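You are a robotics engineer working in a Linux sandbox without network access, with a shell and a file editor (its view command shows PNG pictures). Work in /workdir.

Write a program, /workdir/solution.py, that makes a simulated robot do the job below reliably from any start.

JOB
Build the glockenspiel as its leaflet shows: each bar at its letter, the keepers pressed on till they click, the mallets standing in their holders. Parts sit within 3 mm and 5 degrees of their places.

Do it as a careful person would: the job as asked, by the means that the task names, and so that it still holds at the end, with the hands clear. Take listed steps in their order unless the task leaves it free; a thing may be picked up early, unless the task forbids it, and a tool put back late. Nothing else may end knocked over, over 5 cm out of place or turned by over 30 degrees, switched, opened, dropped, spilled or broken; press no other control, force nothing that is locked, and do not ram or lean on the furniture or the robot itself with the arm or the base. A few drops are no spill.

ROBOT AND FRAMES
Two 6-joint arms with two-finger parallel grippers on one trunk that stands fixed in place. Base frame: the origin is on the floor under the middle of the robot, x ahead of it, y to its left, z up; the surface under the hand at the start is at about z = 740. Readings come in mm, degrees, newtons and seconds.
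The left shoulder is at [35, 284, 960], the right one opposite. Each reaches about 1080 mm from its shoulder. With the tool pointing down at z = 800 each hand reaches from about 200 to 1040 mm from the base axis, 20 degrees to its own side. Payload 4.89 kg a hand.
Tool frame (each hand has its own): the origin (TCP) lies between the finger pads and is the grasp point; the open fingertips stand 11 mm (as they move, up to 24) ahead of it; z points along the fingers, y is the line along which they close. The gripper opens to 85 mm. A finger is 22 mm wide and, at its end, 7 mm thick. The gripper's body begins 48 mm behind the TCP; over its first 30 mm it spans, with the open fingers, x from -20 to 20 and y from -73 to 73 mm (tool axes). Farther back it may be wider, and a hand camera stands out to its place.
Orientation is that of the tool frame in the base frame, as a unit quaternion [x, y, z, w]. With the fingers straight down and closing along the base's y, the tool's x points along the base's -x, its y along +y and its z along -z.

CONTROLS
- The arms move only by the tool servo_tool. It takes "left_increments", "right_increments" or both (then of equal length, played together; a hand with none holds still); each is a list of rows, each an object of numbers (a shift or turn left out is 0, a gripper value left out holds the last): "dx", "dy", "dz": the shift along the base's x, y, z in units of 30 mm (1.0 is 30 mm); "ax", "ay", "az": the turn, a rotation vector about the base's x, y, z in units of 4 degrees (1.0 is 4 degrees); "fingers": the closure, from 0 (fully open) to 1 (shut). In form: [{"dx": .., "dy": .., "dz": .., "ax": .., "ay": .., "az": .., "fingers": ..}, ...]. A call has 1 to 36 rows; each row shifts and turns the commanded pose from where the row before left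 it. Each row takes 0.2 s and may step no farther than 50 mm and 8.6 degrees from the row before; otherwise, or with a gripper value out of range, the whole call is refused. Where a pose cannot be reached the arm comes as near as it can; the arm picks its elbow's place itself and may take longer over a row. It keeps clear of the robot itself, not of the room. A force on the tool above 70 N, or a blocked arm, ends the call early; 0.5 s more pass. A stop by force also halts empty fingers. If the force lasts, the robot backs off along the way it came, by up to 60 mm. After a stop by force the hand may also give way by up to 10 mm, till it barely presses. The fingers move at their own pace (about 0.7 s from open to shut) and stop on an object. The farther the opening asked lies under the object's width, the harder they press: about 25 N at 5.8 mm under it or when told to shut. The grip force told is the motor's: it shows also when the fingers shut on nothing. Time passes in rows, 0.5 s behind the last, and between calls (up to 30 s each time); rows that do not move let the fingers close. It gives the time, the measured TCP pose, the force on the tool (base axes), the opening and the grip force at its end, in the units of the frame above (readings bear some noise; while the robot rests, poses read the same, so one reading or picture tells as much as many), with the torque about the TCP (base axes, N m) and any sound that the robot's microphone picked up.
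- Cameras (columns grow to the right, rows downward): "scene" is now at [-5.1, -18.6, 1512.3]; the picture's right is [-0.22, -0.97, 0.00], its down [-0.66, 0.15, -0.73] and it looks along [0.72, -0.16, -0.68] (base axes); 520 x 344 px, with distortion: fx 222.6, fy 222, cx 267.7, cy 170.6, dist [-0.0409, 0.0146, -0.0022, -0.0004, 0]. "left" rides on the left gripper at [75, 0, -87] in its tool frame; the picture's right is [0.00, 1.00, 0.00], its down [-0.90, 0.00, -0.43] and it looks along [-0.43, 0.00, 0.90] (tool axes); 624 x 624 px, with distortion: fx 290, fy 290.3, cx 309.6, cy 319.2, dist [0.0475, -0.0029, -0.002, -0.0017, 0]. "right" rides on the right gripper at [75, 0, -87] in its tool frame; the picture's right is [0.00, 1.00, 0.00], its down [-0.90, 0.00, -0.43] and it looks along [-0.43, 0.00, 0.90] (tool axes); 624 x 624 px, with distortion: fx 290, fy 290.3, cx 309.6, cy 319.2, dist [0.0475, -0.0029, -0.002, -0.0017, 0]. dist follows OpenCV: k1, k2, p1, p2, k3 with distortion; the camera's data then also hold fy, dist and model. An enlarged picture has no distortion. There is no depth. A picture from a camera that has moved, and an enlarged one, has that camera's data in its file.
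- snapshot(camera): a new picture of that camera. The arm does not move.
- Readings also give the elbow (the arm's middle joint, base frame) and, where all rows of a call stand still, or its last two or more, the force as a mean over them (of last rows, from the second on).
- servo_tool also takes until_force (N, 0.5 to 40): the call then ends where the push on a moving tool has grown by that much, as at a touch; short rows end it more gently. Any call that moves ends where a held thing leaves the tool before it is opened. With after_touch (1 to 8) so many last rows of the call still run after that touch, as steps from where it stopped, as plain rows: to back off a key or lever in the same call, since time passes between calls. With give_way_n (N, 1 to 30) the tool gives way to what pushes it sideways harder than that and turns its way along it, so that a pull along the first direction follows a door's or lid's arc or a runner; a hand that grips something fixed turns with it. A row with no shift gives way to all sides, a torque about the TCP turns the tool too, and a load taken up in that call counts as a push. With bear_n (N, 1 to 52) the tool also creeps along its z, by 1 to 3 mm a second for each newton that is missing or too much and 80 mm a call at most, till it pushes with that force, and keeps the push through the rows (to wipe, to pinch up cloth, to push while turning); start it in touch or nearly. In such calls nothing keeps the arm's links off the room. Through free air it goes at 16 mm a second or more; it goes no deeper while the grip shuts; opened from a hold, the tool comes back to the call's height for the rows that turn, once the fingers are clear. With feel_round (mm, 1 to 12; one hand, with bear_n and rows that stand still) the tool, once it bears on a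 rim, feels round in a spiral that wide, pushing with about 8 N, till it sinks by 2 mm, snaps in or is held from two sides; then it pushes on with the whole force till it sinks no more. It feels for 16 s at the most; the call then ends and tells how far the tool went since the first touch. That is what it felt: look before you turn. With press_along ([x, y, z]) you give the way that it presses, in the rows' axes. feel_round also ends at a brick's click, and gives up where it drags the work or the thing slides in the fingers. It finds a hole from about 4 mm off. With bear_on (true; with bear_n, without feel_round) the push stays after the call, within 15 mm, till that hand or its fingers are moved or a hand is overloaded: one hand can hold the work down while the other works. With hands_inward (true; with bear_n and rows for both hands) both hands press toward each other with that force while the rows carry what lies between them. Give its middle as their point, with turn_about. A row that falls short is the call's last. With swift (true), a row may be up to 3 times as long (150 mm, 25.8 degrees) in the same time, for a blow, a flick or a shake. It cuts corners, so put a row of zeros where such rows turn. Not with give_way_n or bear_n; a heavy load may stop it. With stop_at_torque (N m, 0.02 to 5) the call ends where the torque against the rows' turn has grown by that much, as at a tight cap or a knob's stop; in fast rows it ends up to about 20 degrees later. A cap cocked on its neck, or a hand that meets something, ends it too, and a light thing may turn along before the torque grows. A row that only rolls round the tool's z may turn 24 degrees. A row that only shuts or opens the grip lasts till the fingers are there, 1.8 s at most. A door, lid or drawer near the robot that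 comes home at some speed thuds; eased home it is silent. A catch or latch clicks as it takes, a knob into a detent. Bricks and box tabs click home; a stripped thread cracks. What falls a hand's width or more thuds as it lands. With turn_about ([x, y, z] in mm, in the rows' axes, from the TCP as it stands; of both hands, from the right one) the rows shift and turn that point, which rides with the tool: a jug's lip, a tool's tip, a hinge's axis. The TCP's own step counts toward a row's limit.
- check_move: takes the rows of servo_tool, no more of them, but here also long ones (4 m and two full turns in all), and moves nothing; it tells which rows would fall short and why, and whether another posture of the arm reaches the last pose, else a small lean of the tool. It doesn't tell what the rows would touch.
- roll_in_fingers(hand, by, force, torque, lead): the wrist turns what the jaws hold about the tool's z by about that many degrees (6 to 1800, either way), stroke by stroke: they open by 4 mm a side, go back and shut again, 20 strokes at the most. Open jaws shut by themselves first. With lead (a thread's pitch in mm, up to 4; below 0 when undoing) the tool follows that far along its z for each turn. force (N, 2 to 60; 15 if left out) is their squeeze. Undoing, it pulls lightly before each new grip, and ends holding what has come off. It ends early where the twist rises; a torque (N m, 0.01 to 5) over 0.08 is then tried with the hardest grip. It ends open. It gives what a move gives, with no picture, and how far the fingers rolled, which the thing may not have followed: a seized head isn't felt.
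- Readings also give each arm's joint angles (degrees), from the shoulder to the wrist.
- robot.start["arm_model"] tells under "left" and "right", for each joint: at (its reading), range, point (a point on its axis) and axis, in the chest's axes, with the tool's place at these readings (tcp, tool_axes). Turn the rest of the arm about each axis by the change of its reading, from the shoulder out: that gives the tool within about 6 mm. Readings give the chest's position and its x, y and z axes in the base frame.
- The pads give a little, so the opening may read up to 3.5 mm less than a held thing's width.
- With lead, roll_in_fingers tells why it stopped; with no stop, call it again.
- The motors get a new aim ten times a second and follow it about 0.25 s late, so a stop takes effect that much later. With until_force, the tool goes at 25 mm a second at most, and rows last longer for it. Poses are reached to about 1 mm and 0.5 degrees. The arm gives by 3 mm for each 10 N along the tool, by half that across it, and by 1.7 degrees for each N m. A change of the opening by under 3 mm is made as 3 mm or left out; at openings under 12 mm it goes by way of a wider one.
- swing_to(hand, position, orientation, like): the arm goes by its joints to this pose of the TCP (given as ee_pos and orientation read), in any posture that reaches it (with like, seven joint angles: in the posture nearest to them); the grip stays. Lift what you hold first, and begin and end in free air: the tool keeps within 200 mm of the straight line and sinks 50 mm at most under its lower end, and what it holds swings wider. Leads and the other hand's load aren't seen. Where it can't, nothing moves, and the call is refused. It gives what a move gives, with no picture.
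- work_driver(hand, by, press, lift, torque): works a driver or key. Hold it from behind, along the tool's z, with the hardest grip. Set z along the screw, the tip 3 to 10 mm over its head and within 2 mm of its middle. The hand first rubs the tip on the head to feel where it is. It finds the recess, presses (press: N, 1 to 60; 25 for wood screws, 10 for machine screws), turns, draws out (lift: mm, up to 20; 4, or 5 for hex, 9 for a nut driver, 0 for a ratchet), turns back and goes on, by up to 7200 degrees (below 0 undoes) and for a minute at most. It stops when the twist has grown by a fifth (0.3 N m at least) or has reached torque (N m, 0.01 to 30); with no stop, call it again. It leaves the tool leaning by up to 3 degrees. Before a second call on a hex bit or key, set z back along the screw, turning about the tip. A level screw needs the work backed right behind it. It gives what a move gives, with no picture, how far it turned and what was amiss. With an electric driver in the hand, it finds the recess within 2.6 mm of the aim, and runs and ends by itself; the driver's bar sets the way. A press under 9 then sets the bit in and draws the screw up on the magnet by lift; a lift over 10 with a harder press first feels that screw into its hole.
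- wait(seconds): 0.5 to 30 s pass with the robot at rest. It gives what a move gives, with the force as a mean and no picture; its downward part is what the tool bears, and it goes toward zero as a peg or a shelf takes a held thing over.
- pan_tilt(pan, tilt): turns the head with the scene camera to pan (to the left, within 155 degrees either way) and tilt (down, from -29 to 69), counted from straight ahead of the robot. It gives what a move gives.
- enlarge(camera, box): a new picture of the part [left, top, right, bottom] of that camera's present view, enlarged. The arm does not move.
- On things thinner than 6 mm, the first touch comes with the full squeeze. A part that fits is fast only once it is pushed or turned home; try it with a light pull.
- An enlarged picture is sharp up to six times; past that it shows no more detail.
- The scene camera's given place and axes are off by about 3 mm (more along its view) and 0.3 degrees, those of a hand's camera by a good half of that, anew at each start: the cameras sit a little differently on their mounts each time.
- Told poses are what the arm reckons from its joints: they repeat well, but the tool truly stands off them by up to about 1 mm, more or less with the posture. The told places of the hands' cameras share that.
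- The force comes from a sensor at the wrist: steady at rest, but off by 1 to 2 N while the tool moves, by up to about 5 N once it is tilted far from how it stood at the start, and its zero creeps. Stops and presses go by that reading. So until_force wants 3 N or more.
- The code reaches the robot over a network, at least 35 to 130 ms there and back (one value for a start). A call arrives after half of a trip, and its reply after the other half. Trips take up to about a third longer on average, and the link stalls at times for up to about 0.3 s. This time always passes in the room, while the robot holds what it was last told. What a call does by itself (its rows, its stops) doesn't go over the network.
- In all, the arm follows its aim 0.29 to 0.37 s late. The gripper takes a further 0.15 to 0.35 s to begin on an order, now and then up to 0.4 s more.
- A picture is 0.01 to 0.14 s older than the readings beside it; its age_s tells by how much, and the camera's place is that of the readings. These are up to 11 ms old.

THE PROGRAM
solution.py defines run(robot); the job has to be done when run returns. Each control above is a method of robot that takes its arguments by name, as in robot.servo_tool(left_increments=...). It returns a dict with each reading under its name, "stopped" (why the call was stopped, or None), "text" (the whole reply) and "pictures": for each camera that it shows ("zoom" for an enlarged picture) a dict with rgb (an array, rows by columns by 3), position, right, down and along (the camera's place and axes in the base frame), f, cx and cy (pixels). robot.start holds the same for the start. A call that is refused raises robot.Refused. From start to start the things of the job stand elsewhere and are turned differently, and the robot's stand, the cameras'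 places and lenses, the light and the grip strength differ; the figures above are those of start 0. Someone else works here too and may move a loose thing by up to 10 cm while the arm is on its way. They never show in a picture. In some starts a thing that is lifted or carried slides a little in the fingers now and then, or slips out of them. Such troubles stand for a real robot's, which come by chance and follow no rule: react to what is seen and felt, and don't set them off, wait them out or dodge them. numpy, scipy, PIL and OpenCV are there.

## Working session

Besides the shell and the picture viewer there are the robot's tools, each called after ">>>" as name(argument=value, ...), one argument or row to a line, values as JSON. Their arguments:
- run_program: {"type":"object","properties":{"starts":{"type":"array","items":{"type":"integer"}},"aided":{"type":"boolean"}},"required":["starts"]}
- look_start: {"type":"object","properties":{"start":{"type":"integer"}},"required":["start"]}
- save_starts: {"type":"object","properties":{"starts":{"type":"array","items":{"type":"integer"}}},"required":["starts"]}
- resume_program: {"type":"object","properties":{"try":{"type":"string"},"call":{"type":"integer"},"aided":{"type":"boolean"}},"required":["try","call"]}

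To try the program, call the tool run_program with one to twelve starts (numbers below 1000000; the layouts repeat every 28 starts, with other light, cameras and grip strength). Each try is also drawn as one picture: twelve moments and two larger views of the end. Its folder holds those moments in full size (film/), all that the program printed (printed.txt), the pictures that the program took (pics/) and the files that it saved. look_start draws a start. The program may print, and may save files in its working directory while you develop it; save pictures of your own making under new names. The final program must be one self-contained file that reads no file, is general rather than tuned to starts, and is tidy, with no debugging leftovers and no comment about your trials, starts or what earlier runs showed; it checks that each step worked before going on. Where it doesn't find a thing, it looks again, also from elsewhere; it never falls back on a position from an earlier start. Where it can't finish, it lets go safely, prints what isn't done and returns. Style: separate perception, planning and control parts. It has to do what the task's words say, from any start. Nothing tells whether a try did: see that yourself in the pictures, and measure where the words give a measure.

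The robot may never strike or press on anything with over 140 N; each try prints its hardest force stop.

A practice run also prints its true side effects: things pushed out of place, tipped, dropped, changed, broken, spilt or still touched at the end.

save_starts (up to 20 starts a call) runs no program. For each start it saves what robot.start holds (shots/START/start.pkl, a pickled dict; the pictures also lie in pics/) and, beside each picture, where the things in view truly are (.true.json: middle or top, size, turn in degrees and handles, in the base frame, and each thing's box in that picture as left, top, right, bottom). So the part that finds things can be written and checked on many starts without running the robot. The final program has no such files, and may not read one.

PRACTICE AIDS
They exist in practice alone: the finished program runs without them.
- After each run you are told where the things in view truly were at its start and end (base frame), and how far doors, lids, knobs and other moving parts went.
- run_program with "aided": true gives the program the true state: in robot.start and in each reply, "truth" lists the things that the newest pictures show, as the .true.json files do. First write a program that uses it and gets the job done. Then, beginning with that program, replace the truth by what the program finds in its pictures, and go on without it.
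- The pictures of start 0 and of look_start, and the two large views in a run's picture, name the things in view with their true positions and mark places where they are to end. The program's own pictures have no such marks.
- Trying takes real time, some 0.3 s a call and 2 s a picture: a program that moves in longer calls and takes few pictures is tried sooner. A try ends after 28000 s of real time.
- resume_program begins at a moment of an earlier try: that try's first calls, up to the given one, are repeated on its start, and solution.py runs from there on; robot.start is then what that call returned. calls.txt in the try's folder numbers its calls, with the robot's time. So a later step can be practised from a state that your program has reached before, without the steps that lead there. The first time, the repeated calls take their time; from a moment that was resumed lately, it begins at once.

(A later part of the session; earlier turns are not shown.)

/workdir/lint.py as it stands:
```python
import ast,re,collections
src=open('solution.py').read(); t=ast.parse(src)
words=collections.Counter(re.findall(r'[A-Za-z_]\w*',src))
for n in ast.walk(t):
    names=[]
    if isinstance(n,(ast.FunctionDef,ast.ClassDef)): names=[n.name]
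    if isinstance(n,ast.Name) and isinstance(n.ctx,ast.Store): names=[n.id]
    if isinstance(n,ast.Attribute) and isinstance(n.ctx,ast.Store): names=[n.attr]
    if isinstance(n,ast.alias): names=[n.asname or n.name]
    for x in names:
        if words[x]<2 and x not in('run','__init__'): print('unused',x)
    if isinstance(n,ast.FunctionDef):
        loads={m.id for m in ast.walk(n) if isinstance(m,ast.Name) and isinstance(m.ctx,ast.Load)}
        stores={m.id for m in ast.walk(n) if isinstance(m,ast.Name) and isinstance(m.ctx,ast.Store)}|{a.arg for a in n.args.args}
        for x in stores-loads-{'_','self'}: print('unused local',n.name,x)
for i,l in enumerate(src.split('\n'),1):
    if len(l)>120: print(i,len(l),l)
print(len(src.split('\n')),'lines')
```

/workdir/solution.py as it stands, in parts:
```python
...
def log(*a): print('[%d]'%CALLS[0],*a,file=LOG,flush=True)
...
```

>>> resume_program(
  try="049_start110",
  call=501,
  aided=true,
)

```text
start 110: the program ran to its end; ended at 1145 s after 132 calls; force stops 0; side effects: none; picture: runs/071_start110/film.png
truly, at the start (base frame, mm): felt strip middle [813.0, -164.0, 753.0], turned -90.0 degrees; mallet middle [702.0, -143.0, 761.0], turned 0.0 degrees; felt strip middle [776.0, -164.0, 753.0], turned -90.0 degrees; mallet middle [737.0, -175.0, 761.0], turned 180.0 degrees; low c note bar middle [879.0, 123.0, 758.0], turned 0.0 degrees; d note bar middle [936.0, -451.0, 758.0], turned 0.0 degrees; e note bar middle [993.0, 123.0, 758.0], turned 0.0 degrees; f note bar middle [822.0, -451.0, 758.0], turned 0.0 degrees; g note bar middle [822.0, 123.0, 758.0], turned 0.0 degrees; a note bar middle [993.0, -451.0, 758.0], turned 0.0 degrees; b note bar middle [936.0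, 123.0, 758.0], turned 0.0 degrees; high c note bar middle [879.0, -451.0, 758.0], turned 0.0 degrees; rubber keeper middle [737.0, -10.0, 755.0], turned 66.0 degrees; rubber keeper middle [758.0, -379.0, 755.0], turned -90.0 degrees; rubber keeper middle [718.0, 94.0, 755.0], turned -90.0 degrees; rubber keeper middle [705.0, -442.0, 755.0], turned 176.0 degrees
truly, at the end (base frame, mm): felt strip middle [892.0, -145.0, 785.0], turned -87.0 degrees; mallet middle [963.0, -326.0, 869.0], turned 20.0 degrees; felt strip middle [991.0, -146.0, 785.0], turned -93.0 degrees; mallet middle [911.0, -326.0, 869.0], turned 164.0 degrees; low c note bar middle [941.0, -12.0, 792.0], turned 90.0 degrees; d note bar middle [941.0, -50.0, 792.0], turned 90.0 degrees; e note bar middle [941.0, -88.0, 792.0], turned 90.0 degrees; f note bar middle [941.0, -126.0, 792.0], turned 90.0 degrees; g note bar middle [941.0, -164.0, 792.0], turned -90.0 degrees; a note bar middle [940.0, -202.0, 792.0], turned 90.0 degrees; b note bar middle [941.0, -240.0, 792.0], turned -90.0 degrees; high c note bar middle [941.0, -278.0, 792.0], turned 90.0 degrees; rubber keeper middle [983.0, -50.0, 802.0], turned 82.0 degrees; rubber keeper middle [981.0, -88.0, 802.0], turned -75.0 degrees; rubber keeper middle [985.0, -12.0, 802.0], turned 129.0 degrees
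far mallet: the frame's letters do not show
The glockenspiel is built.
```

>>> resume_program(
  try="049_start111",
  call=460,
  aided=true,
)

```text
start 111: the program ran to its end; ended at 1028 s after 113 calls; force stops 0; side effects: none; picture: runs/072_start111/film.png
truly, at the start (base frame, mm): felt strip middle [763.0, -264.0, 753.0], turned -90.0 degrees; mallet middle [652.0, -243.0, 761.0], turned 0.0 degrees; felt strip middle [726.0, -264.0, 753.0], turned -90.0 degrees; mallet middle [687.0, -275.0, 761.0], turned 180.0 degrees; low c note bar middle [829.0, 23.0, 758.0], turned 0.0 degrees; d note bar middle [886.0, -551.0, 758.0], turned 0.0 degrees; e note bar middle [943.0, 23.0, 758.0], turned 0.0 degrees; f note bar middle [772.0, -551.0, 758.0], turned 0.0 degrees; g note bar middle [772.0, 23.0, 758.0], turned 0.0 degrees; a note bar middle [943.0, -551.0, 758.0], turned 0.0 degrees; b note bar middle [886.0, 23.0, 758.0], turned 0.0 degrees; high c note bar middle [829.0, -551.0, 758.0], turned 0.0 degrees; rubber keeper middle [739.0, -47.0, 755.0], turned -70.0 degrees; rubber keeper middle [730.0, -463.0, 755.0], turned -168.0 degrees; rubber keeper middle [668.0, -6.0, 755.0], turned -90.0 degrees; rubber keeper middle [652.0, -487.0, 755.0], turned -57.0 degrees
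truly, at the end (base frame, mm): felt strip middle [940.0, -244.0, 785.0], turned -93.0 degrees; mallet middle [913.0, -426.0, 869.0], turned 15.0 degrees; felt strip middle [842.0, -245.0, 785.0], turned -87.0 degrees; mallet middle [862.0, -424.0, 869.0], turned 165.0 degrees; low c note bar middle [891.0, -111.0, 792.0], turned -90.0 degrees; d note bar middle [890.0, -150.0, 792.0], turned 90.0 degrees; e note bar middle [890.0, -187.0, 792.0], turned -90.0 degrees; f note bar middle [892.0, -226.0, 792.0], turned -90.0 degrees; g note bar middle [891.0, -263.0, 792.0], turned -90.0 degrees; a note bar middle [891.0, -301.0, 792.0], turned -90.0 degrees; b note bar middle [891.0, -340.0, 792.0], turned -90.0 degrees; high c note bar middle [891.0, -378.0, 792.0], turned -90.0 degrees; rubber keeper middle [922.0, -378.0, 802.0], turned -158.0 degrees
Not finished: a mallet does not stand upright.
```

```bash
cd /workdir && grep -n -E "SEAT|PRINT|shaft|lean|head|ease" runs/072_start111/log.txt | cut -c1-170 | head -40; echo; grep -n -E "SEAT|PRINT|shaft|track|sight" runs/071_start110/log.txt | cut -c1-170 | head -30
```

```text
1:[462] SEAT far mallet t 823.8
8:[471] PRINT DEV turn 0 0
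14:[482] PRINT DEV late -8
16:[487]   shaft False [13.91975212097168, 41.870121002197266]
23:[501]   shaft True [45.126319885253906, 38.031097412109375]
26:[506]    head [-7.7   4.13  0.  ]
27:[506] SEAT near mallet t 907.6
34:[521] PRINT DEV turn 17 6
40:[531] PRINT DEV late 0
42:[534]   shaft True [46.1826171875, 40.042259216308594]
45:[539]    head [5.21 0.71 0.  ]
48:[543]    head [-7.63  3.65  0.  ]
49:[543]    head [5.18 0.17 0.  ]
50:[543]   ease [  22.  -180.7  207. ] [-7.63  3.65  0.  ]
53:[555]    head [-3.86 -6.21  0.  ]
54:[555]    head [4.97 0.42 0.  ]
55:[555]   ease [  22.  -180.7  207. ] [-3.86 -6.21  0.  ]
58:[566]    head [-2.09 -0.71  0.  ]
59:[566]    head [5.11 0.85 0.  ]
60:[566]   ease [ -30.  -180.7  207. ] [5.11 0.85 0.  ]
61:[572] PRINT Not finished: a mallet does not stand upright.

1:[503] SEAT far mallet t 912.1
8:[513] PRINT DEV turn -17 -6
9:[517]   track False [ 940.93 -143.45  760.1     0.08]
10:[519]   track False [ 940.93 -143.45  760.1     0.08]
11:[521]   track False [ 940.93 -143.45  760.1     0.08]
12:[523]   track False [ 940.93 -143.45  760.1     0.08]
13:[523] PRINT far mallet: the frame's letters do not show
17:[532]   track True [ 941.15 -143.08  760.28    0.07]
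33:[563]   track True [ 941.23 -143.5   760.67    0.05]
36:[568]   track True [ 941.04 -143.85  760.7     0.  ]
38:[570] PRINT DEV late 0
40:[574]   shaft True [41.71345138549805, 33.836997985839844]
42:[578]   track True [ 941.18 -143.46  760.41    0.11]
44:[579] SEAT near mallet t 1052.9
51:[595] PRINT DEV turn 0 0
52:[599]   track True [ 941.36 -143.62  760.78    0.05]
55:[604]   track True [ 941.1  -143.65  760.69    0.03]
57:[606] PRINT DEV late 8
59:[609]   shaft False [86.20514678955078, 70.4573974609375]
60:[611]   track True [ 940.94 -143.6   761.13    0.06]
63:[616]   track True [ 941.24 -143.71  760.88    0.01]
66:[621]   shaft True [40.83244705200195, 31.791101455688477]
68:[625]   track True [ 941.06 -143.6   760.56    0.1 ]
71:[629]   track True [ 941.21 -143.31  760.71    0.12]
74:[630] PRINT The glockenspiel is built.
```

```bash
cd /workdir && python3 mk.py && python3 lint.py; wc -l solution.py; grep -c "log(" solution.py; rm -rf src_073; cp -r src src_073
```

```text
1647 lines
1646 solution.py
4
```

>>> run_program(
  starts=[124,125,126,127,128,129,130,131,132,133,134,135],
)

```text
start 124: the program ran to its end; ended at 1043 s after 565 calls; force stops 0; side effects: none; picture: runs/073_start124/film.png
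truly, at the start (base frame, mm): felt strip middle [813.0, -264.0, 753.0], turned -90.0 degrees; mallet middle [702.0, -243.0, 761.0], turned 0.0 degrees; felt strip middle [776.0, -264.0, 753.0], turned -90.0 degrees; mallet middle [737.0, -275.0, 761.0], turned 180.0 degrees; low c note bar middle [879.0, 23.0, 758.0], turned 0.0 degrees; d note bar middle [936.0, -551.0, 758.0], turned 0.0 degrees; e note bar middle [993.0, 23.0, 758.0], turned 0.0 degrees; f note bar middle [822.0, -551.0, 758.0], turned 0.0 degrees; g note bar middle [822.0, 23.0, 758.0], turned 0.0 degrees; a note bar middle [993.0, -551.0, 758.0], turned 0.0 degrees; b note bar middle [936.0, 23.0, 758.0], turned 0.0 degrees; high c note bar middle [879.0, -551.0, 758.0], turned 0.0 degrees; rubber keeper middle [771.0, -34.0, 755.0], turned 52.0 degrees; rubber keeper middle [776.0, -435.0, 755.0], turned -156.0 degrees; rubber keeper middle [712.0, 26.0, 755.0], turned 80.0 degrees; rubber keeper middle [734.0, -506.0, 755.0], turned 175.0 degrees
truly, at the end (base frame, mm): felt strip middle [990.0, -246.0, 785.0], turned -93.0 degrees; mallet middle [963.0, -426.0, 869.0], turned 16.0 degrees; felt strip middle [892.0, -246.0, 785.0], turned -87.0 degrees; mallet middle [911.0, -426.0, 869.0], turned 164.0 degrees; low c note bar middle [941.0, -112.0, 792.0], turned -90.0 degrees; d note bar middle [940.0, -150.0, 792.0], turned -91.0 degrees; e note bar middle [941.0, -187.0, 792.0], turned -90.0 degrees; f note bar middle [941.0, -225.0, 792.0], turned -90.0 degrees; g note bar middle [941.0, -264.0, 792.0], turned -90.0 degrees; a note bar middle [940.0, -302.0, 792.0], turned 90.0 degrees; b note bar middle [940.0, -339.0, 792.0], turned -90.0 degrees; high c note bar middle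 [941.0, -379.0, 792.0], turned -90.0 degrees; rubber keeper middle [983.0, -150.0, 802.0], turned 68.0 degrees; rubber keeper middle [980.0, -188.0, 802.0], turned 78.0 degrees; rubber keeper middle [985.0, -112.0, 802.0], turned 16.0 degrees; rubber keeper middle [975.0, -302.0, 802.0], turned 111.0 degrees
keeper of F: a move was stopped: stopped in row 13 (right hand): the held thing left the tool; the commanded pose is now the measured one
keeper of A: the keeper is no longer where it was
The glockenspiel is built.

start 125: the program ran to its end; ended at 1107 s after 579 calls; force stops 0; side effects: none; picture: runs/073_start125/film.png
truly, at the start (base frame, mm): felt strip middle [813.0, -64.0, 753.0], turned -90.0 degrees; mallet middle [702.0, -43.0, 761.0], turned 0.0 degrees; felt strip middle [776.0, -64.0, 753.0], turned -90.0 degrees; mallet middle [737.0, -75.0, 761.0], turned 180.0 degrees; low c note bar middle [879.0, 223.0, 758.0], turned 0.0 degrees; d note bar middle [936.0, -351.0, 758.0], turned 0.0 degrees; e note bar middle [993.0, 223.0, 758.0], turned 0.0 degrees; f note bar middle [822.0, -351.0, 758.0], turned 0.0 degrees; g note bar middle [822.0, 223.0, 758.0], turned 0.0 degrees; a note bar middle [993.0, -351.0, 758.0], turned 0.0 degrees; b note bar middle [936.0, 223.0, 758.0], turned 0.0 degrees; high c note bar middle [879.0, -351.0, 758.0], turned 0.0 degrees; rubber keeper middle [775.0, 146.0, 755.0], turned 75.0 degrees; rubber keeper middle [789.0, -278.0, 755.0], turned 14.0 degrees; rubber keeper middle [713.0, 215.0, 755.0], turned -127.0 degrees; rubber keeper middle [705.0, -343.0, 755.0], turned -28.0 degrees
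truly, at the end (base frame, mm): felt strip middle [991.0, -45.0, 785.0], turned -93.0 degrees; mallet middle [963.0, -227.0, 869.0], turned 15.0 degrees; felt strip middle [893.0, -46.0, 785.0], turned -87.0 degrees; mallet middle [911.0, -227.0, 869.0], turned 165.0 degrees; low c note bar middle [941.0, 88.0, 792.0], turned 90.0 degrees; d note bar middle [941.0, 50.0, 792.0], turned -90.0 degrees; e note bar middle [942.0, 12.0, 792.0], turned 90.0 degrees; f note bar middle [941.0, -26.0, 792.0], turned 90.0 degrees; g note bar middle [941.0, -65.0, 792.0], turned -90.0 degrees; a note bar middle [942.0, -102.0, 792.0], turned 90.0 degrees; b note bar middle [941.0, -140.0, 792.0], turned -90.0 degrees; high c note bar middle [941.0, -179.0, 792.0], turned -90.0 degrees; rubber keeper middle [983.0, 50.0, 802.0], turned 59.0 degrees; rubber keeper middle [981.0, 12.0, 802.0], turned -125.0 degrees; rubber keeper middle [986.0, 88.0, 802.0], turned -105.0 degrees; rubber keeper middle [980.0, -26.0, 802.0], turned -20.0 degrees
keeper of F: a move was stopped: stopped in row 10 (right hand): the held thing left the tool; the commanded pose is now the measured one
The glockenspiel is built.

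start 126: the program ran to its end; ended at 2536 s after 1798 calls; force stops 0; side effects: none; picture: runs/073_start126/film.png
truly, at the start (base frame, mm): felt strip middle [813.0, -114.0, 753.0], turned -90.0 degrees; mallet middle [702.0, -93.0, 761.0], turned 0.0 degrees; felt strip middle [776.0, -114.0, 753.0], turned -90.0 degrees; mallet middle [737.0, -125.0, 761.0], turned 180.0 degrees; low c note bar middle [879.0, 173.0, 758.0], turned 0.0 degrees; d note bar middle [936.0, -401.0, 758.0], turned 0.0 degrees; e note bar middle [993.0, 173.0, 758.0], turned 0.0 degrees; f note bar middle [822.0, -401.0, 758.0], turned 0.0 degrees; g note bar middle [822.0, 173.0, 758.0], turned 0.0 degrees; a note bar middle [993.0, -401.0, 758.0], turned 0.0 degrees; b note bar middle [936.0, 173.0, 758.0], turned 0.0 degrees; high c note bar middle [879.0, -401.0, 758.0], turned 0.0 degrees; rubber keeper middle [742.0, 14.0, 755.0], turned 49.0 degrees; rubber keeper middle [745.0, -258.0, 755.0], turned -129.0 degrees; rubber keeper middle [712.0, 112.0, 755.0], turned -79.0 degrees; rubber keeper middle [724.0, -346.0, 755.0], turned 153.0 degrees
truly, at the end (base frame, mm): felt strip middle [995.0, -95.0, 785.0], turned -93.0 degrees; mallet middle [705.0, -93.0, 761.0], turned 0.0 degrees; felt strip middle [807.0, -51.0, 753.0], turned -89.0 degrees; mallet middle [740.0, -125.0, 761.0], turned 180.0 degrees; low c note bar middle [881.0, 173.0, 758.0], turned 0.0 degrees; d note bar middle [938.0, -401.0, 758.0], turned 0.0 degrees; e note bar middle [995.0, 173.0, 758.0], turned 0.0 degrees; f note bar middle [824.0, -401.0, 758.0], turned 0.0 degrees; g note bar middle [824.0, 173.0, 758.0], turned 0.0 degrees; a note bar middle [995.0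, -401.0, 758.0], turned 0.0 degrees; b note bar middle [938.0, 173.0, 758.0], turned 0.0 degrees; high c note bar middle [881.0, -401.0, 758.0], turned 0.0 degrees; rubber keeper middle [744.0, 14.0, 755.0], turned 49.0 degrees; rubber keeper middle [747.0, -258.0, 755.0], turned -129.0 degrees; rubber keeper middle [714.0, 112.0, 755.0], turned -79.0 degrees; rubber keeper middle [726.0, -346.0, 755.0], turned 153.0 degrees
far felt strip: it does not sit right
far felt strip: it is out of reach
far felt strip: it does not go in
far felt strip: it does not go in
far felt strip: it does not go in
far felt strip: it does not go in
far felt strip: the fingers missed the felt strip
far felt strip: it does not go in
far felt strip: it does not go in
far felt strip: it does not go in
far felt strip: it does not go in
far felt strip: it does not go in
Not finished: the far felt strip could not be put in.
Not put in: far felt strip.
Not put in: near felt strip.
Not put in: low C bar.
Not put in: D bar.
Not put in: E bar.
Not put in: F bar.
Not put in: G bar.
Not put in: A bar.
Not put in: B bar.
Not put in: high C bar.
Not put in: keeper of low C.
Not put in: keeper of D.
Not put in: keeper of E.
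Not put in: keeper of F.
Not put in: keeper of G.
Not put in: keeper of A.
Not put in: keeper of B.
Not put in: keeper of high C.
Not put in: far mallet.
Not put in: near mallet.

start 127: the program ran to its end; ended at 507 s after 230 calls; force stops 0; side effects: none; picture: runs/073_start127/film.png
truly, at the start (base frame, mm): felt strip middle [813.0, -214.0, 753.0], turned -90.0 degrees; mallet middle [702.0, -193.0, 761.0], turned 0.0 degrees; felt strip middle [776.0, -214.0, 753.0], turned -90.0 degrees; mallet middle [737.0, -225.0, 761.0], turned 180.0 degrees; low c note bar middle [879.0, 73.0, 758.0], turned 0.0 degrees; d note bar middle [936.0, -501.0, 758.0], turned 0.0 degrees; e note bar middle [993.0, 73.0, 758.0], turned 0.0 degrees; f note bar middle [822.0, -501.0, 758.0], turned 0.0 degrees; g note bar middle [822.0, 73.0, 758.0], turned 0.0 degrees; a note bar middle [993.0, -501.0, 758.0], turned 0.0 degrees; b note bar middle [936.0, 73.0, 758.0], turned 0.0 degrees; high c note bar middle [879.0, -501.0, 758.0], turned 0.0 degrees; rubber keeper middle [776.0, 19.0, 755.0], turned -76.0 degrees; rubber keeper middle [735.0, -411.0, 755.0], turned 87.0 degrees; rubber keeper middle [718.0, 44.0, 755.0], turned -90.0 degrees; rubber keeper middle [718.0, -472.0, 755.0], turned -90.0 degrees
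truly, at the end (base frame, mm): felt strip middle [991.0, -196.0, 785.0], turned -93.0 degrees; mallet middle [702.0, -193.0, 761.0], turned 0.0 degrees; felt strip middle [892.0, -196.0, 785.0], turned -87.0 degrees; mallet middle [737.0, -225.0, 761.0], turned 180.0 degrees; low c note bar middle [941.0, -62.0, 792.0], turned -90.0 degrees; d note bar middle [942.0, -101.0, 792.0], turned 90.0 degrees; e note bar middle [951.0, 71.0, 763.0], turned 0.0 degrees; f note bar middle [822.0, -501.0, 758.0], turned 0.0 degrees; g note bar middle [822.0, 73.0, 758.0], turned 0.0 degrees; a note bar middle [993.0, -501.0, 758.0], turned 0.0 degrees; b note bar middle [936.0, 73.0, 758.0], turned 0.0 degrees; high c note bar middle [879.0, -501.0, 758.0], turned 0.0 degrees; rubber keeper middle [776.0, 19.0, 755.0], turned -76.0 degrees; rubber keeper middle [735.0, -411.0, 755.0], turned 87.0 degrees; rubber keeper middle [718.0, 44.0, 755.0], turned -90.0 degrees; rubber keeper middle [758.0, 87.0, 755.0], turned -90.0 degrees
D bar: a move was stopped: stopped in row 2 (right hand): the held thing left the tool; the commanded pose is now the measured one
E bar: a move was stopped: stopped in row 5 (left hand): the held thing left the tool; the commanded pose is now the measured one
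E bar: it is out of reach
E bar: it is out of reach
E bar: it is out of reach
E bar: it is out of reach
E bar: it is out of reach
E bar: it is out of reach
E bar: it is out of reach
E bar: it is out of reach
E bar: it is out of reach
E bar: it is out of reach
E bar: it is out of reach
Not finished: the E bar could not be put in.
Not put in: E bar.
Not put in: F bar.
Not put in: G bar.
Not put in: A bar.
Not put in: B bar.
Not put in: high C bar.
Not put in: keeper of low C.
Not put in: keeper of D.
Not put in: keeper of E.
Not put in: keeper of F.
Not put in: keeper of G.
Not put in: keeper of A.
Not put in: keeper of B.
Not put in: keeper of high C.
Not put in: far mallet.
Not put in: near mallet.

start 128: the program ran to its end; ended at 1026 s after 562 calls; force stops 0; side effects: none; picture: runs/073_start128/film.png
truly, at the start (base frame, mm): felt strip middle [813.0, -114.0, 753.0], turned -90.0 degrees; mallet middle [702.0, -93.0, 761.0], turned 0.0 degrees; felt strip middle [776.0, -114.0, 753.0], turned -90.0 degrees; mallet middle [737.0, -125.0, 761.0], turned 180.0 degrees; low c note bar middle [879.0, 173.0, 758.0], turned 0.0 degrees; d note bar middle [936.0, -401.0, 758.0], turned 0.0 degrees; e note bar middle [993.0, 173.0, 758.0], turned 0.0 degrees; f note bar middle [822.0, -401.0, 758.0], turned 0.0 degrees; g note bar middle [822.0, 173.0, 758.0], turned 0.0 degrees; a note bar middle [993.0, -401.0, 758.0], turned 0.0 degrees; b note bar middle [936.0, 173.0, 758.0], turned 0.0 degrees; high c note bar middle [879.0, -401.0, 758.0], turned 0.0 degrees; rubber keeper middle [750.0, 48.0, 755.0], turned -124.0 degrees; rubber keeper middle [756.0, -296.0, 755.0], turned -48.0 degrees; rubber keeper middle [769.0, 78.0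, 755.0], turned -89.0 degrees; rubber keeper middle [707.0, -354.0, 755.0], turned -176.0 degrees
truly, at the end (base frame, mm): felt strip middle [892.0, -95.0, 785.0], turned -87.0 degrees; mallet middle [962.0, -276.0, 869.0], turned 15.0 degrees; felt strip middle [990.0, -95.0, 785.0], turned -93.0 degrees; mallet middle [910.0, -275.0, 869.0], turned 165.0 degrees; low c note bar middle [941.0, 39.0, 792.0], turned 90.0 degrees; d note bar middle [941.0, 1.0, 792.0], turned -90.0 degrees; e note bar middle [941.0, -37.0, 792.0], turned 90.0 degrees; f note bar middle [940.0, -75.0, 792.0], turned 90.0 degrees; g note bar middle [940.0, -114.0, 792.0], turned -90.0 degrees; a note bar middle [940.0, -151.0, 792.0], turned -90.0 degrees; b note bar middle [940.0, -189.0, 792.0], turned -90.0 degrees; high c note bar middle [940.0, -227.0, 792.0], turned 90.0 degrees; rubber keeper middle [985.0, 38.0, 802.0], turned -43.0 degrees; rubber keeper middle [979.0, -76.0, 802.0], turned -133.0 degrees
The glockenspiel is built.

start 129: the program ran to its end; ended at 998 s after 553 calls; force stops 0; side effects: none; picture: runs/073_start129/film.png
truly, at the start (base frame, mm): felt strip middle [813.0, -114.0, 753.0], turned -90.0 degrees; mallet middle [702.0, -93.0, 761.0], turned 0.0 degrees; felt strip middle [776.0, -114.0, 753.0], turned -90.0 degrees; mallet middle [737.0, -125.0, 761.0], turned 180.0 degrees; low c note bar middle [879.0, 173.0, 758.0], turned 0.0 degrees; d note bar middle [936.0, -401.0, 758.0], turned 0.0 degrees; e note bar middle [993.0, 173.0, 758.0], turned 0.0 degrees; f note bar middle [822.0, -401.0, 758.0], turned 0.0 degrees; g note bar middle [822.0, 173.0, 758.0], turned 0.0 degrees; a note bar middle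 [993.0, -401.0, 758.0], turned 0.0 degrees; b note bar middle [936.0, 173.0, 758.0], turned 0.0 degrees; high c note bar middle [879.0, -401.0, 758.0], turned 0.0 degrees; rubber keeper middle [745.0, 20.0, 755.0], turned 92.0 degrees; rubber keeper middle [739.0, -282.0, 755.0], turned 67.0 degrees; rubber keeper middle [730.0, 99.0, 755.0], turned 29.0 degrees; rubber keeper middle [698.0, -369.0, 755.0], turned 47.0 degrees
truly, at the end (base frame, mm): felt strip middle [991.0, -96.0, 785.0], turned -93.0 degrees; mallet middle [963.0, -276.0, 869.0], turned 19.0 degrees; felt strip middle [893.0, -95.0, 785.0], turned -87.0 degrees; mallet middle [912.0, -276.0, 869.0], turned 161.0 degrees; low c note bar middle [941.0, 39.0, 792.0], turned -90.0 degrees; d note bar middle [941.0, 1.0, 792.0], turned 90.0 degrees; e note bar middle [941.0, -37.0, 792.0], turned -90.0 degrees; f note bar middle [941.0, -75.0, 792.0], turned 90.0 degrees; g note bar middle [941.0, -114.0, 792.0], turned -90.0 degrees; a note bar middle [941.0, -151.0, 792.0], turned 90.0 degrees; b note bar middle [942.0, -189.0, 792.0], turned -90.0 degrees; high c note bar middle [940.0, -229.0, 792.0], turned 90.0 degrees; rubber keeper middle [981.0, -38.0, 802.0], turned 108.0 degrees; rubber keeper middle [983.0, 0.0, 802.0], turned 43.0 degrees; rubber keeper middle [985.0, 38.0, 802.0], turned -106.0 degrees; rubber keeper middle [979.0, -76.0, 802.0], turned -122.0 degrees
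The glockenspiel is built.

start 130: the program ran to its end; ended at 865 s after 457 calls; force stops 0; side effects: none; picture: runs/073_start130/film.png
truly, at the start (base frame, mm): felt strip middle [810.0, -237.0, 753.0], turned 92.0 degrees; mallet middle [702.0, -193.0, 761.0], turned 0.0 degrees; felt strip middle [776.0, -214.0, 753.0], turned -90.0 degrees; mallet middle [737.0, -225.0, 761.0], turned 180.0 degrees; low c note bar middle [879.0, 73.0, 758.0], turned 0.0 degrees; d note bar middle [936.0, -501.0, 758.0], turned 0.0 degrees; e note bar middle [993.0, 73.0, 758.0], turned 0.0 degrees; f note bar middle [822.0, -501.0, 758.0], turned 0.0 degrees; g note bar middle [822.0, 73.0, 758.0], turned 0.0 degrees; a note bar middle [993.0, -501.0, 758.0], turned 0.0 degrees; b note bar middle [936.0, 73.0, 758.0], turned 0.0 degrees; high c note bar middle [879.0, -501.0, 758.0], turned 0.0 degrees; rubber keeper middle [758.0, 1.0, 755.0], turned -90.0 degrees; rubber keeper middle [769.0, -456.0, 755.0], turned -78.0 degrees; rubber keeper middle [709.0, 70.0, 755.0], turned 122.0 degrees; rubber keeper middle [718.0, -472.0, 755.0], turned -90.0 degrees
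truly, at the end (base frame, mm): felt strip middle [991.0, -196.0, 785.0], turned 87.0 degrees; mallet middle [702.0, -193.0, 761.0], turned 0.0 degrees; felt strip middle [892.0, -195.0, 785.0], turned -87.0 degrees; mallet middle [737.0, -225.0, 761.0], turned 180.0 degrees; low c note bar middle [941.0, -62.0, 792.0], turned -90.0 degrees; d note bar middle [940.0, -100.0, 792.0], turned -90.0 degrees; e note bar middle [940.0, -138.0, 792.0], turned -90.0 degrees; f note bar middle [941.0, -176.0, 792.0], turned -90.0 degrees; g note bar middle [941.0, -214.0, 792.0], turned -90.0 degrees; a note bar middle [940.0, -252.0, 792.0], turned 90.0 degrees; b note bar middle [940.0, -290.0, 792.0], turned -90.0 degrees; high c note bar middle [879.0, -501.0, 758.0], turned 0.0 degrees; rubber keeper middle [758.0, 1.0, 755.0], turned -90.0 degrees; rubber keeper middle [709.0, 70.0, 755.0], turned 122.0 degrees; rubber keeper middle [758.0, 87.0, 755.0], turned -90.0 degrees; rubber keeper middle [718.0, 130.0, 755.0], turned -90.0 degrees
Not finished: no high C bar is to be seen.
Not put in: high C bar.
Not put in: keeper of low C.
Not put in: keeper of D.
Not put in: keeper of E.
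Not put in: keeper of F.
Not put in: keeper of G.
Not put in: keeper of A.
Not put in: keeper of B.
Not put in: keeper of high C.
Not put in: far mallet.
Not put in: near mallet.

start 131: the program ran to its end; ended at 1116 s after 618 calls; force stops 0; side effects: none; picture: runs/073_start131/film.png
truly, at the start (base frame, mm): felt strip middle [762.0, -134.0, 753.0], turned 95.0 degrees; mallet middle [652.0, -93.0, 761.0], turned 0.0 degrees; felt strip middle [726.0, -114.0, 753.0], turned -90.0 degrees; mallet middle [687.0, -125.0, 761.0], turned 180.0 degrees; low c note bar middle [829.0, 173.0, 758.0], turned 0.0 degrees; d note bar middle [886.0, -401.0, 758.0], turned 0.0 degrees; e note bar middle [943.0, 173.0, 758.0], turned 0.0 degrees; f note bar middle [772.0, -401.0, 758.0], turned 0.0 degrees; g note bar middle [772.0, 173.0, 758.0], turned 0.0 degrees; a note bar middle [943.0, -401.0, 758.0], turned 0.0 degrees; b note bar middle [886.0, 173.0, 758.0], turned 0.0 degrees; high c note bar middle [829.0, -401.0, 758.0], turned 0.0 degrees; rubber keeper middle [685.0, 91.0, 755.0], turned -60.0 degrees; rubber keeper middle [668.0, 167.0, 755.0], turned 34.0 degrees; rubber keeper middle [668.0, -372.0, 755.0], turned -90.0 degrees; rubber keeper middle [724.0, 208.0, 755.0], turned -93.0 degrees
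truly, at the end (base frame, mm): felt strip middle [939.0, -92.0, 785.0], turned 88.0 degrees; mallet middle [913.0, -274.0, 869.0], turned 16.0 degrees; felt strip middle [840.0, -93.0, 785.0], turned -87.0 degrees; mallet middle [861.0, -274.0, 869.0], turned 165.0 degrees; low c note bar middle [888.0, 41.0, 792.0], turned -90.0 degrees; d note bar middle [888.0, 2.0, 792.0], turned -90.0 degrees; e note bar middle [889.0, -35.0, 792.0], turned -90.0 degrees; f note bar middle [890.0, -73.0, 792.0], turned -90.0 degrees; g note bar middle [890.0, -111.0, 792.0], turned -90.0 degrees; a note bar middle [890.0, -149.0, 792.0], turned -90.0 degrees; b note bar middle [890.0, -187.0, 792.0], turned -90.0 degrees; high c note bar middle [891.0, -226.0, 792.0], turned -90.0 degrees; rubber keeper middle [930.0, 3.0, 802.0], turned -67.0 degrees; rubber keeper middle [928.0, -35.0, 802.0], turned 29.0 degrees; rubber keeper middle [928.0, -73.0, 802.0], turned -88.0 degrees; rubber keeper middle [933.0, 41.0, 802.0], turned -71.0 degrees
D bar: the D bar slipped out of the fingers
D bar: a move was stopped: stopped in row 1 (right hand): the held thing left the tool; the commanded pose is now the measured one
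keeper of low C: the keeper is no longer where it was
keeper of F: something is in the way of the fingers at the keeper
keeper of high C: the frame's letters do not show
The glockenspiel is built.

start 132: the program ran to its end; ended at 1071 s after 569 calls; force stops 0; side effects: none; picture: runs/073_start132/film.png
truly, at the start (base frame, mm): felt strip middle [763.0, -114.0, 753.0], turned -90.0 degrees; mallet middle [652.0, -93.0, 761.0], turned 0.0 degrees; felt strip middle [726.0, -114.0, 753.0], turned -90.0 degrees; mallet middle [687.0, -125.0, 761.0], turned 180.0 degrees; low c note bar middle [829.0, 173.0, 758.0], turned 0.0 degrees; d note bar middle [886.0, -401.0, 758.0], turned 0.0 degrees; e note bar middle [943.0, 173.0, 758.0], turned 0.0 degrees; f note bar middle [772.0, -401.0, 758.0], turned 0.0 degrees; g note bar middle [772.0, 173.0, 758.0], turned 0.0 degrees; a note bar middle [943.0, -401.0, 758.0], turned 0.0 degrees; b note bar middle [886.0, 173.0, 758.0], turned 0.0 degrees; high c note bar middle [829.0, -401.0, 758.0], turned 0.0 degrees; rubber keeper middle [738.0, 112.0, 755.0], turned 89.0 degrees; rubber keeper middle [686.0, -269.0, 755.0], turned -3.0 degrees; rubber keeper middle [650.0, 160.0, 755.0], turned 89.0 degrees; rubber keeper middle [668.0, -372.0, 755.0], turned -90.0 degrees
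truly, at the end (base frame, mm): felt strip middle [940.0, -93.0, 785.0], turned -93.0 degrees; mallet middle [913.0, -274.0, 869.0], turned 19.0 degrees; felt strip middle [842.0, -94.0, 785.0], turned -87.0 degrees; mallet middle [861.0, -275.0, 869.0], turned 165.0 degrees; low c note bar middle [891.0, 40.0, 792.0], turned 90.0 degrees; d note bar middle [889.0, 1.0, 792.0], turned 90.0 degrees; e note bar middle [890.0, -36.0, 792.0], turned -90.0 degrees; f note bar middle [890.0, -74.0, 792.0], turned 90.0 degrees; g note bar middle [890.0, -112.0, 792.0], turned -90.0 degrees; a note bar middle [890.0, -150.0, 792.0], turned -90.0 degrees; b note bar middle [891.0, -188.0, 792.0], turned -90.0 degrees; high c note bar middle [891.0, -226.0, 792.0], turned -90.0 degrees; rubber keeper middle [932.0, 2.0, 802.0], turned 83.0 degrees; rubber keeper middle [930.0, -36.0, 802.0], turned 90.0 degrees; rubber keeper middle [934.0, 40.0, 802.0], turned -90.0 degrees; rubber keeper middle [929.0, -74.0, 802.0], turned -84.0 degrees
near felt strip: it does not sit right
The glockenspiel is built.

start 133: the program ran to its end; ended at 921 s after 552 calls; force stops 0; side effects: none; picture: runs/073_start133/film.png
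truly, at the start (base frame, mm): felt strip middle [813.0, -264.0, 753.0], turned -90.0 degrees; mallet middle [702.0, -243.0, 761.0], turned 0.0 degrees; felt strip middle [776.0, -264.0, 753.0], turned -90.0 degrees; mallet middle [737.0, -275.0, 761.0], turned 180.0 degrees; low c note bar middle [879.0, 23.0, 758.0], turned 0.0 degrees; d note bar middle [936.0, -551.0, 758.0], turned 0.0 degrees; e note bar middle [993.0, 23.0, 758.0], turned 0.0 degrees; f note bar middle [822.0, -551.0, 758.0], turned 0.0 degrees; g note bar middle [822.0, 23.0, 758.0], turned 0.0 degrees; a note bar middle [993.0, -551.0, 758.0], turned 0.0 degrees; b note bar middle [936.0, 23.0, 758.0], turned 0.0 degrees; high c note bar middle [879.0, -551.0, 758.0], turned 0.0 degrees; rubber keeper middle [740.0, -122.0, 755.0], turned 71.0 degrees; rubber keeper middle [772.0, -439.0, 755.0], turned 88.0 degrees; rubber keeper middle [733.0, -29.0, 755.0], turned -98.0 degrees; rubber keeper middle [719.0, -463.0, 755.0], turned 75.0 degrees
truly, at the end (base frame, mm): felt strip middle [990.0, -244.0, 785.0], turned -93.0 degrees; mallet middle [961.0, -425.0, 869.0], turned 15.0 degrees; felt strip middle [891.0, -245.0, 785.0], turned -88.0 degrees; mallet middle [909.0, -425.0, 869.0], turned 165.0 degrees; low c note bar middle [941.0, -111.0, 792.0], turned -90.0 degrees; d note bar middle [940.0, -149.0, 792.0], turned 90.0 degrees; e note bar middle [941.0, -187.0, 792.0], turned -90.0 degrees; f note bar middle [940.0, -225.0, 792.0], turned 90.0 degrees; g note bar middle [940.0, -263.0, 792.0], turned -91.0 degrees; a note bar middle [939.0, -302.0, 792.0], turned 90.0 degrees; b note bar middle [939.0, -339.0, 792.0], turned -90.0 degrees; high c note bar middle [939.0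, -378.0, 792.0], turned 90.0 degrees; rubber keeper middle [980.0, -188.0, 802.0], turned 69.0 degrees; rubber keeper middle [982.0, -150.0, 802.0], turned -84.0 degrees; rubber keeper middle [985.0, -112.0, 802.0], turned 98.0 degrees; rubber keeper middle [978.0, -226.0, 802.0], turned -141.0 degrees
The glockenspiel is built.

start 134: the program ran to its end; ended at 996 s after 570 calls; force stops 0; side effects: none; picture: runs/073_start134/film.png
truly, at the start (base frame, mm): felt strip middle [763.0, -214.0, 753.0], turned -90.0 degrees; mallet middle [652.0, -193.0, 761.0], turned 0.0 degrees; felt strip middle [726.0, -214.0, 753.0], turned -90.0 degrees; mallet middle [687.0, -225.0, 761.0], turned 180.0 degrees; low c note bar middle [829.0, 73.0, 758.0], turned 0.0 degrees; d note bar middle [886.0, -501.0, 758.0], turned 0.0 degrees; e note bar middle [943.0, 73.0, 758.0], turned 0.0 degrees; f note bar middle [772.0, -501.0, 758.0], turned 0.0 degrees; g note bar middle [772.0, 73.0, 758.0], turned 0.0 degrees; a note bar middle [943.0, -501.0, 758.0], turned 0.0 degrees; b note bar middle [886.0, 73.0, 758.0], turned 0.0 degrees; high c note bar middle [829.0, -501.0, 758.0], turned 0.0 degrees; rubber keeper middle [714.0, -39.0, 755.0], turned -130.0 degrees; rubber keeper middle [715.0, -403.0, 755.0], turned -14.0 degrees; rubber keeper middle [668.0, 44.0, 755.0], turned -90.0 degrees; rubber keeper middle [660.0, -453.0, 755.0], turned -19.0 degrees
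truly, at the end (base frame, mm): felt strip middle [842.0, -195.0, 785.0], turned -87.0 degrees; mallet middle [914.0, -376.0, 869.0], turned 19.0 degrees; felt strip middle [940.0, -196.0, 785.0], turned -93.0 degrees; mallet middle [861.0, -376.0, 869.0], turned 160.0 degrees; low c note bar middle [892.0, -62.0, 792.0], turned -90.0 degrees; d note bar middle [891.0, -100.0, 792.0], turned 90.0 degrees; e note bar middle [892.0, -138.0, 792.0], turned -90.0 degrees; f note bar middle [891.0, -175.0, 792.0], turned 90.0 degrees; g note bar middle [891.0, -214.0, 792.0], turned -90.0 degrees; a note bar middle [891.0, -252.0, 792.0], turned 90.0 degrees; b note bar middle [891.0, -289.0, 792.0], turned -90.0 degrees; high c note bar middle [892.0, -328.0, 792.0], turned 90.0 degrees; rubber keeper middle [933.0, -100.0, 802.0], turned -129.0 degrees; rubber keeper middle [931.0, -138.0, 802.0], turned -90.0 degrees; rubber keeper middle [935.0, -62.0, 802.0], turned 107.0 degrees; rubber keeper middle [929.0, -176.0, 802.0], turned -94.0 degrees
near felt strip: the felt strip is no longer where it was
The glockenspiel is built.

start 135: the program ran to its end; ended at 1018 s after 559 calls; force stops 0; side effects: none; picture: runs/073_start135/film.png
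truly, at the start (base frame, mm): felt strip middle [813.0, -214.0, 753.0], turned -90.0 degrees; mallet middle [702.0, -193.0, 761.0], turned 0.0 degrees; felt strip middle [776.0, -214.0, 753.0], turned -90.0 degrees; mallet middle [737.0, -225.0, 761.0], turned 180.0 degrees; low c note bar middle [879.0, 73.0, 758.0], turned 0.0 degrees; d note bar middle [936.0, -501.0, 758.0], turned 0.0 degrees; e note bar middle [993.0, 73.0, 758.0], turned 0.0 degrees; f note bar middle [822.0, -501.0, 758.0], turned 0.0 degrees; g note bar middle [822.0, 73.0, 758.0], turned 0.0 degrees; a note bar middle [993.0, -501.0, 758.0], turned 0.0 degrees; b note bar middle [936.0, 73.0, 758.0], turned 0.0 degrees; high c note bar middle [879.0, -501.0, 758.0], turned 0.0 degrees; rubber keeper middle [789.0, 8.0, 755.0], turned -152.0 degrees; rubber keeper middle [756.0, -394.0, 755.0], turned 133.0 degrees; rubber keeper middle [718.0, 44.0, 755.0], turned -90.0 degrees; rubber keeper middle [698.0, -434.0, 755.0], turned 93.0 degrees
truly, at the end (base frame, mm): felt strip middle [990.0, -195.0, 785.0], turned -93.0 degrees; mallet middle [963.0, -376.0, 869.0], turned 15.0 degrees; felt strip middle [891.0, -195.0, 785.0], turned -87.0 degrees; mallet middle [911.0, -376.0, 869.0], turned 166.0 degrees; low c note bar middle [940.0, -61.0, 792.0], turned -90.0 degrees; d note bar middle [940.0, -99.0, 792.0], turned -90.0 degrees; e note bar middle [940.0, -137.0, 792.0], turned -90.0 degrees; f note bar middle [940.0, -175.0, 792.0], turned -90.0 degrees; g note bar middle [941.0, -214.0, 792.0], turned -90.0 degrees; a note bar middle [940.0, -251.0, 792.0], turned 90.0 degrees; b note bar middle [940.0, -289.0, 792.0], turned -90.0 degrees; high c note bar middle [941.0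, -328.0, 792.0], turned -90.0 degrees; rubber keeper middle [982.0, -100.0, 802.0], turned -155.0 degrees; rubber keeper middle [980.0, -138.0, 802.0], turned -75.0 degrees; rubber keeper middle [985.0, -62.0, 802.0], turned -142.0 degrees; rubber keeper middle [979.0, -176.0, 802.0], turned 125.0 degrees
The glockenspiel is built.
```

```bash
cd /workdir; cat mp.py; cat mkstate.py; head -70 runs/073_start126/calls.txt | cut -c1-130
```

```text
from tools import *
import sys
ims=[]
for a in sys.argv[1:]:
    if '_start' in a: run=a; continue
    fs=sorted(glob.glob(f'runs/{run}/pics/*_zoom.png'),key=lambda f:int(f.split('/')[-1].split('_')[0]))
    enl=[int(l.split()[0]) for l in open(f'runs/{run}/calls.txt') if 'enlarge' in l]
    i=int(a); i=i if i<0 else enl.index(i)
    im=np.array(Image.open(fs[i]))[:,:,:3].copy(); im=np.clip(im*1.4,0,255).astype(np.uint8)
    cv2.putText(im,str(enl[i]),(5,25),0,0.9,(255,255,0),2)
    ims.append(cv2.resize(im,(624,624)))
montage(ims,3 if len(ims) in (3,5,6) else min(4,len(ims)),'v/a.png',0.7 if len(ims) in (4,7,8) else 0.9)
# mkstate.py RUN START CALL FILLED : state file for resuming a clean run
import glob,json,pickle,sys,numpy as np
from PIL import Image
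from main import *
run,start,call,filled=sys.argv[1],sys.argv[2],int(sys.argv[3]),int(sys.argv[4]); d='runs/'+run
fs=sorted(glob.glob(f'{d}/pics/*_zoom.png'),key=lambda f:int(f.split('/')[-1].split('_')[0]))
def data(f):
    j=json.load(open(f[:-4]+'.json')); j['rgb']=np.array(Image.open(f))[:,:,:3]; return j
ds=[data(f) for f in fs[:11]]
frame=search_frame(Picture(ds[0]),761); cal={}
for side,k in (('left',1),('right',6)):
    mount,frame=calibrate([Picture(x) for x in ds[k:k+5]],frame); cal[side]=(mount,colour_gains(Picture(ds[k]),frame))
pickle.dump(dict(frame=frame,loose=[],slots=[],filled=filled,hand='right',cal=cal),open(f'{d}/state_{call}.pkl','wb'))
st=pickle.load(open(f'shots/{start}/start.pkl','rb')); st.pop('truth',None)
st['pictures']={k:{**v,'rgb':np.zeros((*np.shape(v['rgb'])[:2],1),np.uint8)[:,:,:0]} for k,v in st['pictures'].items()}
pickle.dump(st,open(f'{d}/start.pkl','wb')); print(frame[:3,3])
1 2.5 s servo_tool
2 4.5 s servo_tool
3 7.6 s servo_tool
4 7.7 s enlarge
5 12.0 s servo_tool
6 17.4 s servo_tool
7 17.5 s enlarge
8 22.0 s servo_tool
9 22.0 s enlarge
10 27.5 s servo_tool
11 27.8 s enlarge
12 30.4 s servo_tool
13 30.5 s enlarge
14 35.0 s servo_tool
15 35.0 s enlarge
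16 41.2 s servo_tool
17 45.9 s servo_tool
18 46.0 s enlarge
19 49.9 s servo_tool
20 49.9 s enlarge
21 55.2 s servo_tool
22 55.2 s enlarge
23 57.9 s servo_tool
24 58.0 s enlarge
25 62.0 s servo_tool
26 62.1 s enlarge
27 65.9 s servo_tool
28 66.0 s enlarge
29 67.2 s servo_tool
30 67.2 s enlarge
31 72.3 s servo_tool
32 72.3 s enlarge
33 73.4 s servo_tool
34 77.1 s servo_tool
35 78.1 s servo_tool
36 79.4 s servo_tool
37 80.8 s servo_tool
38 82.9 s servo_tool
39 83.0 s enlarge
40 83.1 s enlarge
41 85.2 s servo_tool
42 87.8 s servo_tool
43 89.3 s servo_tool
44 90.3 s servo_tool
45 96.2 s servo_tool
46 96.3 s enlarge
47 96.3 s enlarge
48 97.4 s servo_tool
49 97.5 s enlarge
50 97.6 s enlarge
51 98.8 s servo_tool
52 98.8 s enlarge
53 100.6 s servo_tool
54 100.6 s enlarge
55 102.7 s servo_tool
56 102.7 s enlarge
57 104.2 s servo_tool
58 104.3 s enlarge
59 109.3 s servo_tool
60 109.4 s enlarge
61 110.5 s servo_tool
62 114.3 s servo_tool
63 115.6 s servo_tool
64 117.0 s servo_tool
65 119.1 s servo_tool
66 119.2 s enlarge
67 119.2 s enlarge
68 121.3 s servo_tool
69 122.4 s servo_tool
70 123.5 s servo_tool
```

```bash
cd /workdir && python3 mp.py 073_start126 28 32 40 47 50 52
```

```text
(no output)
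```

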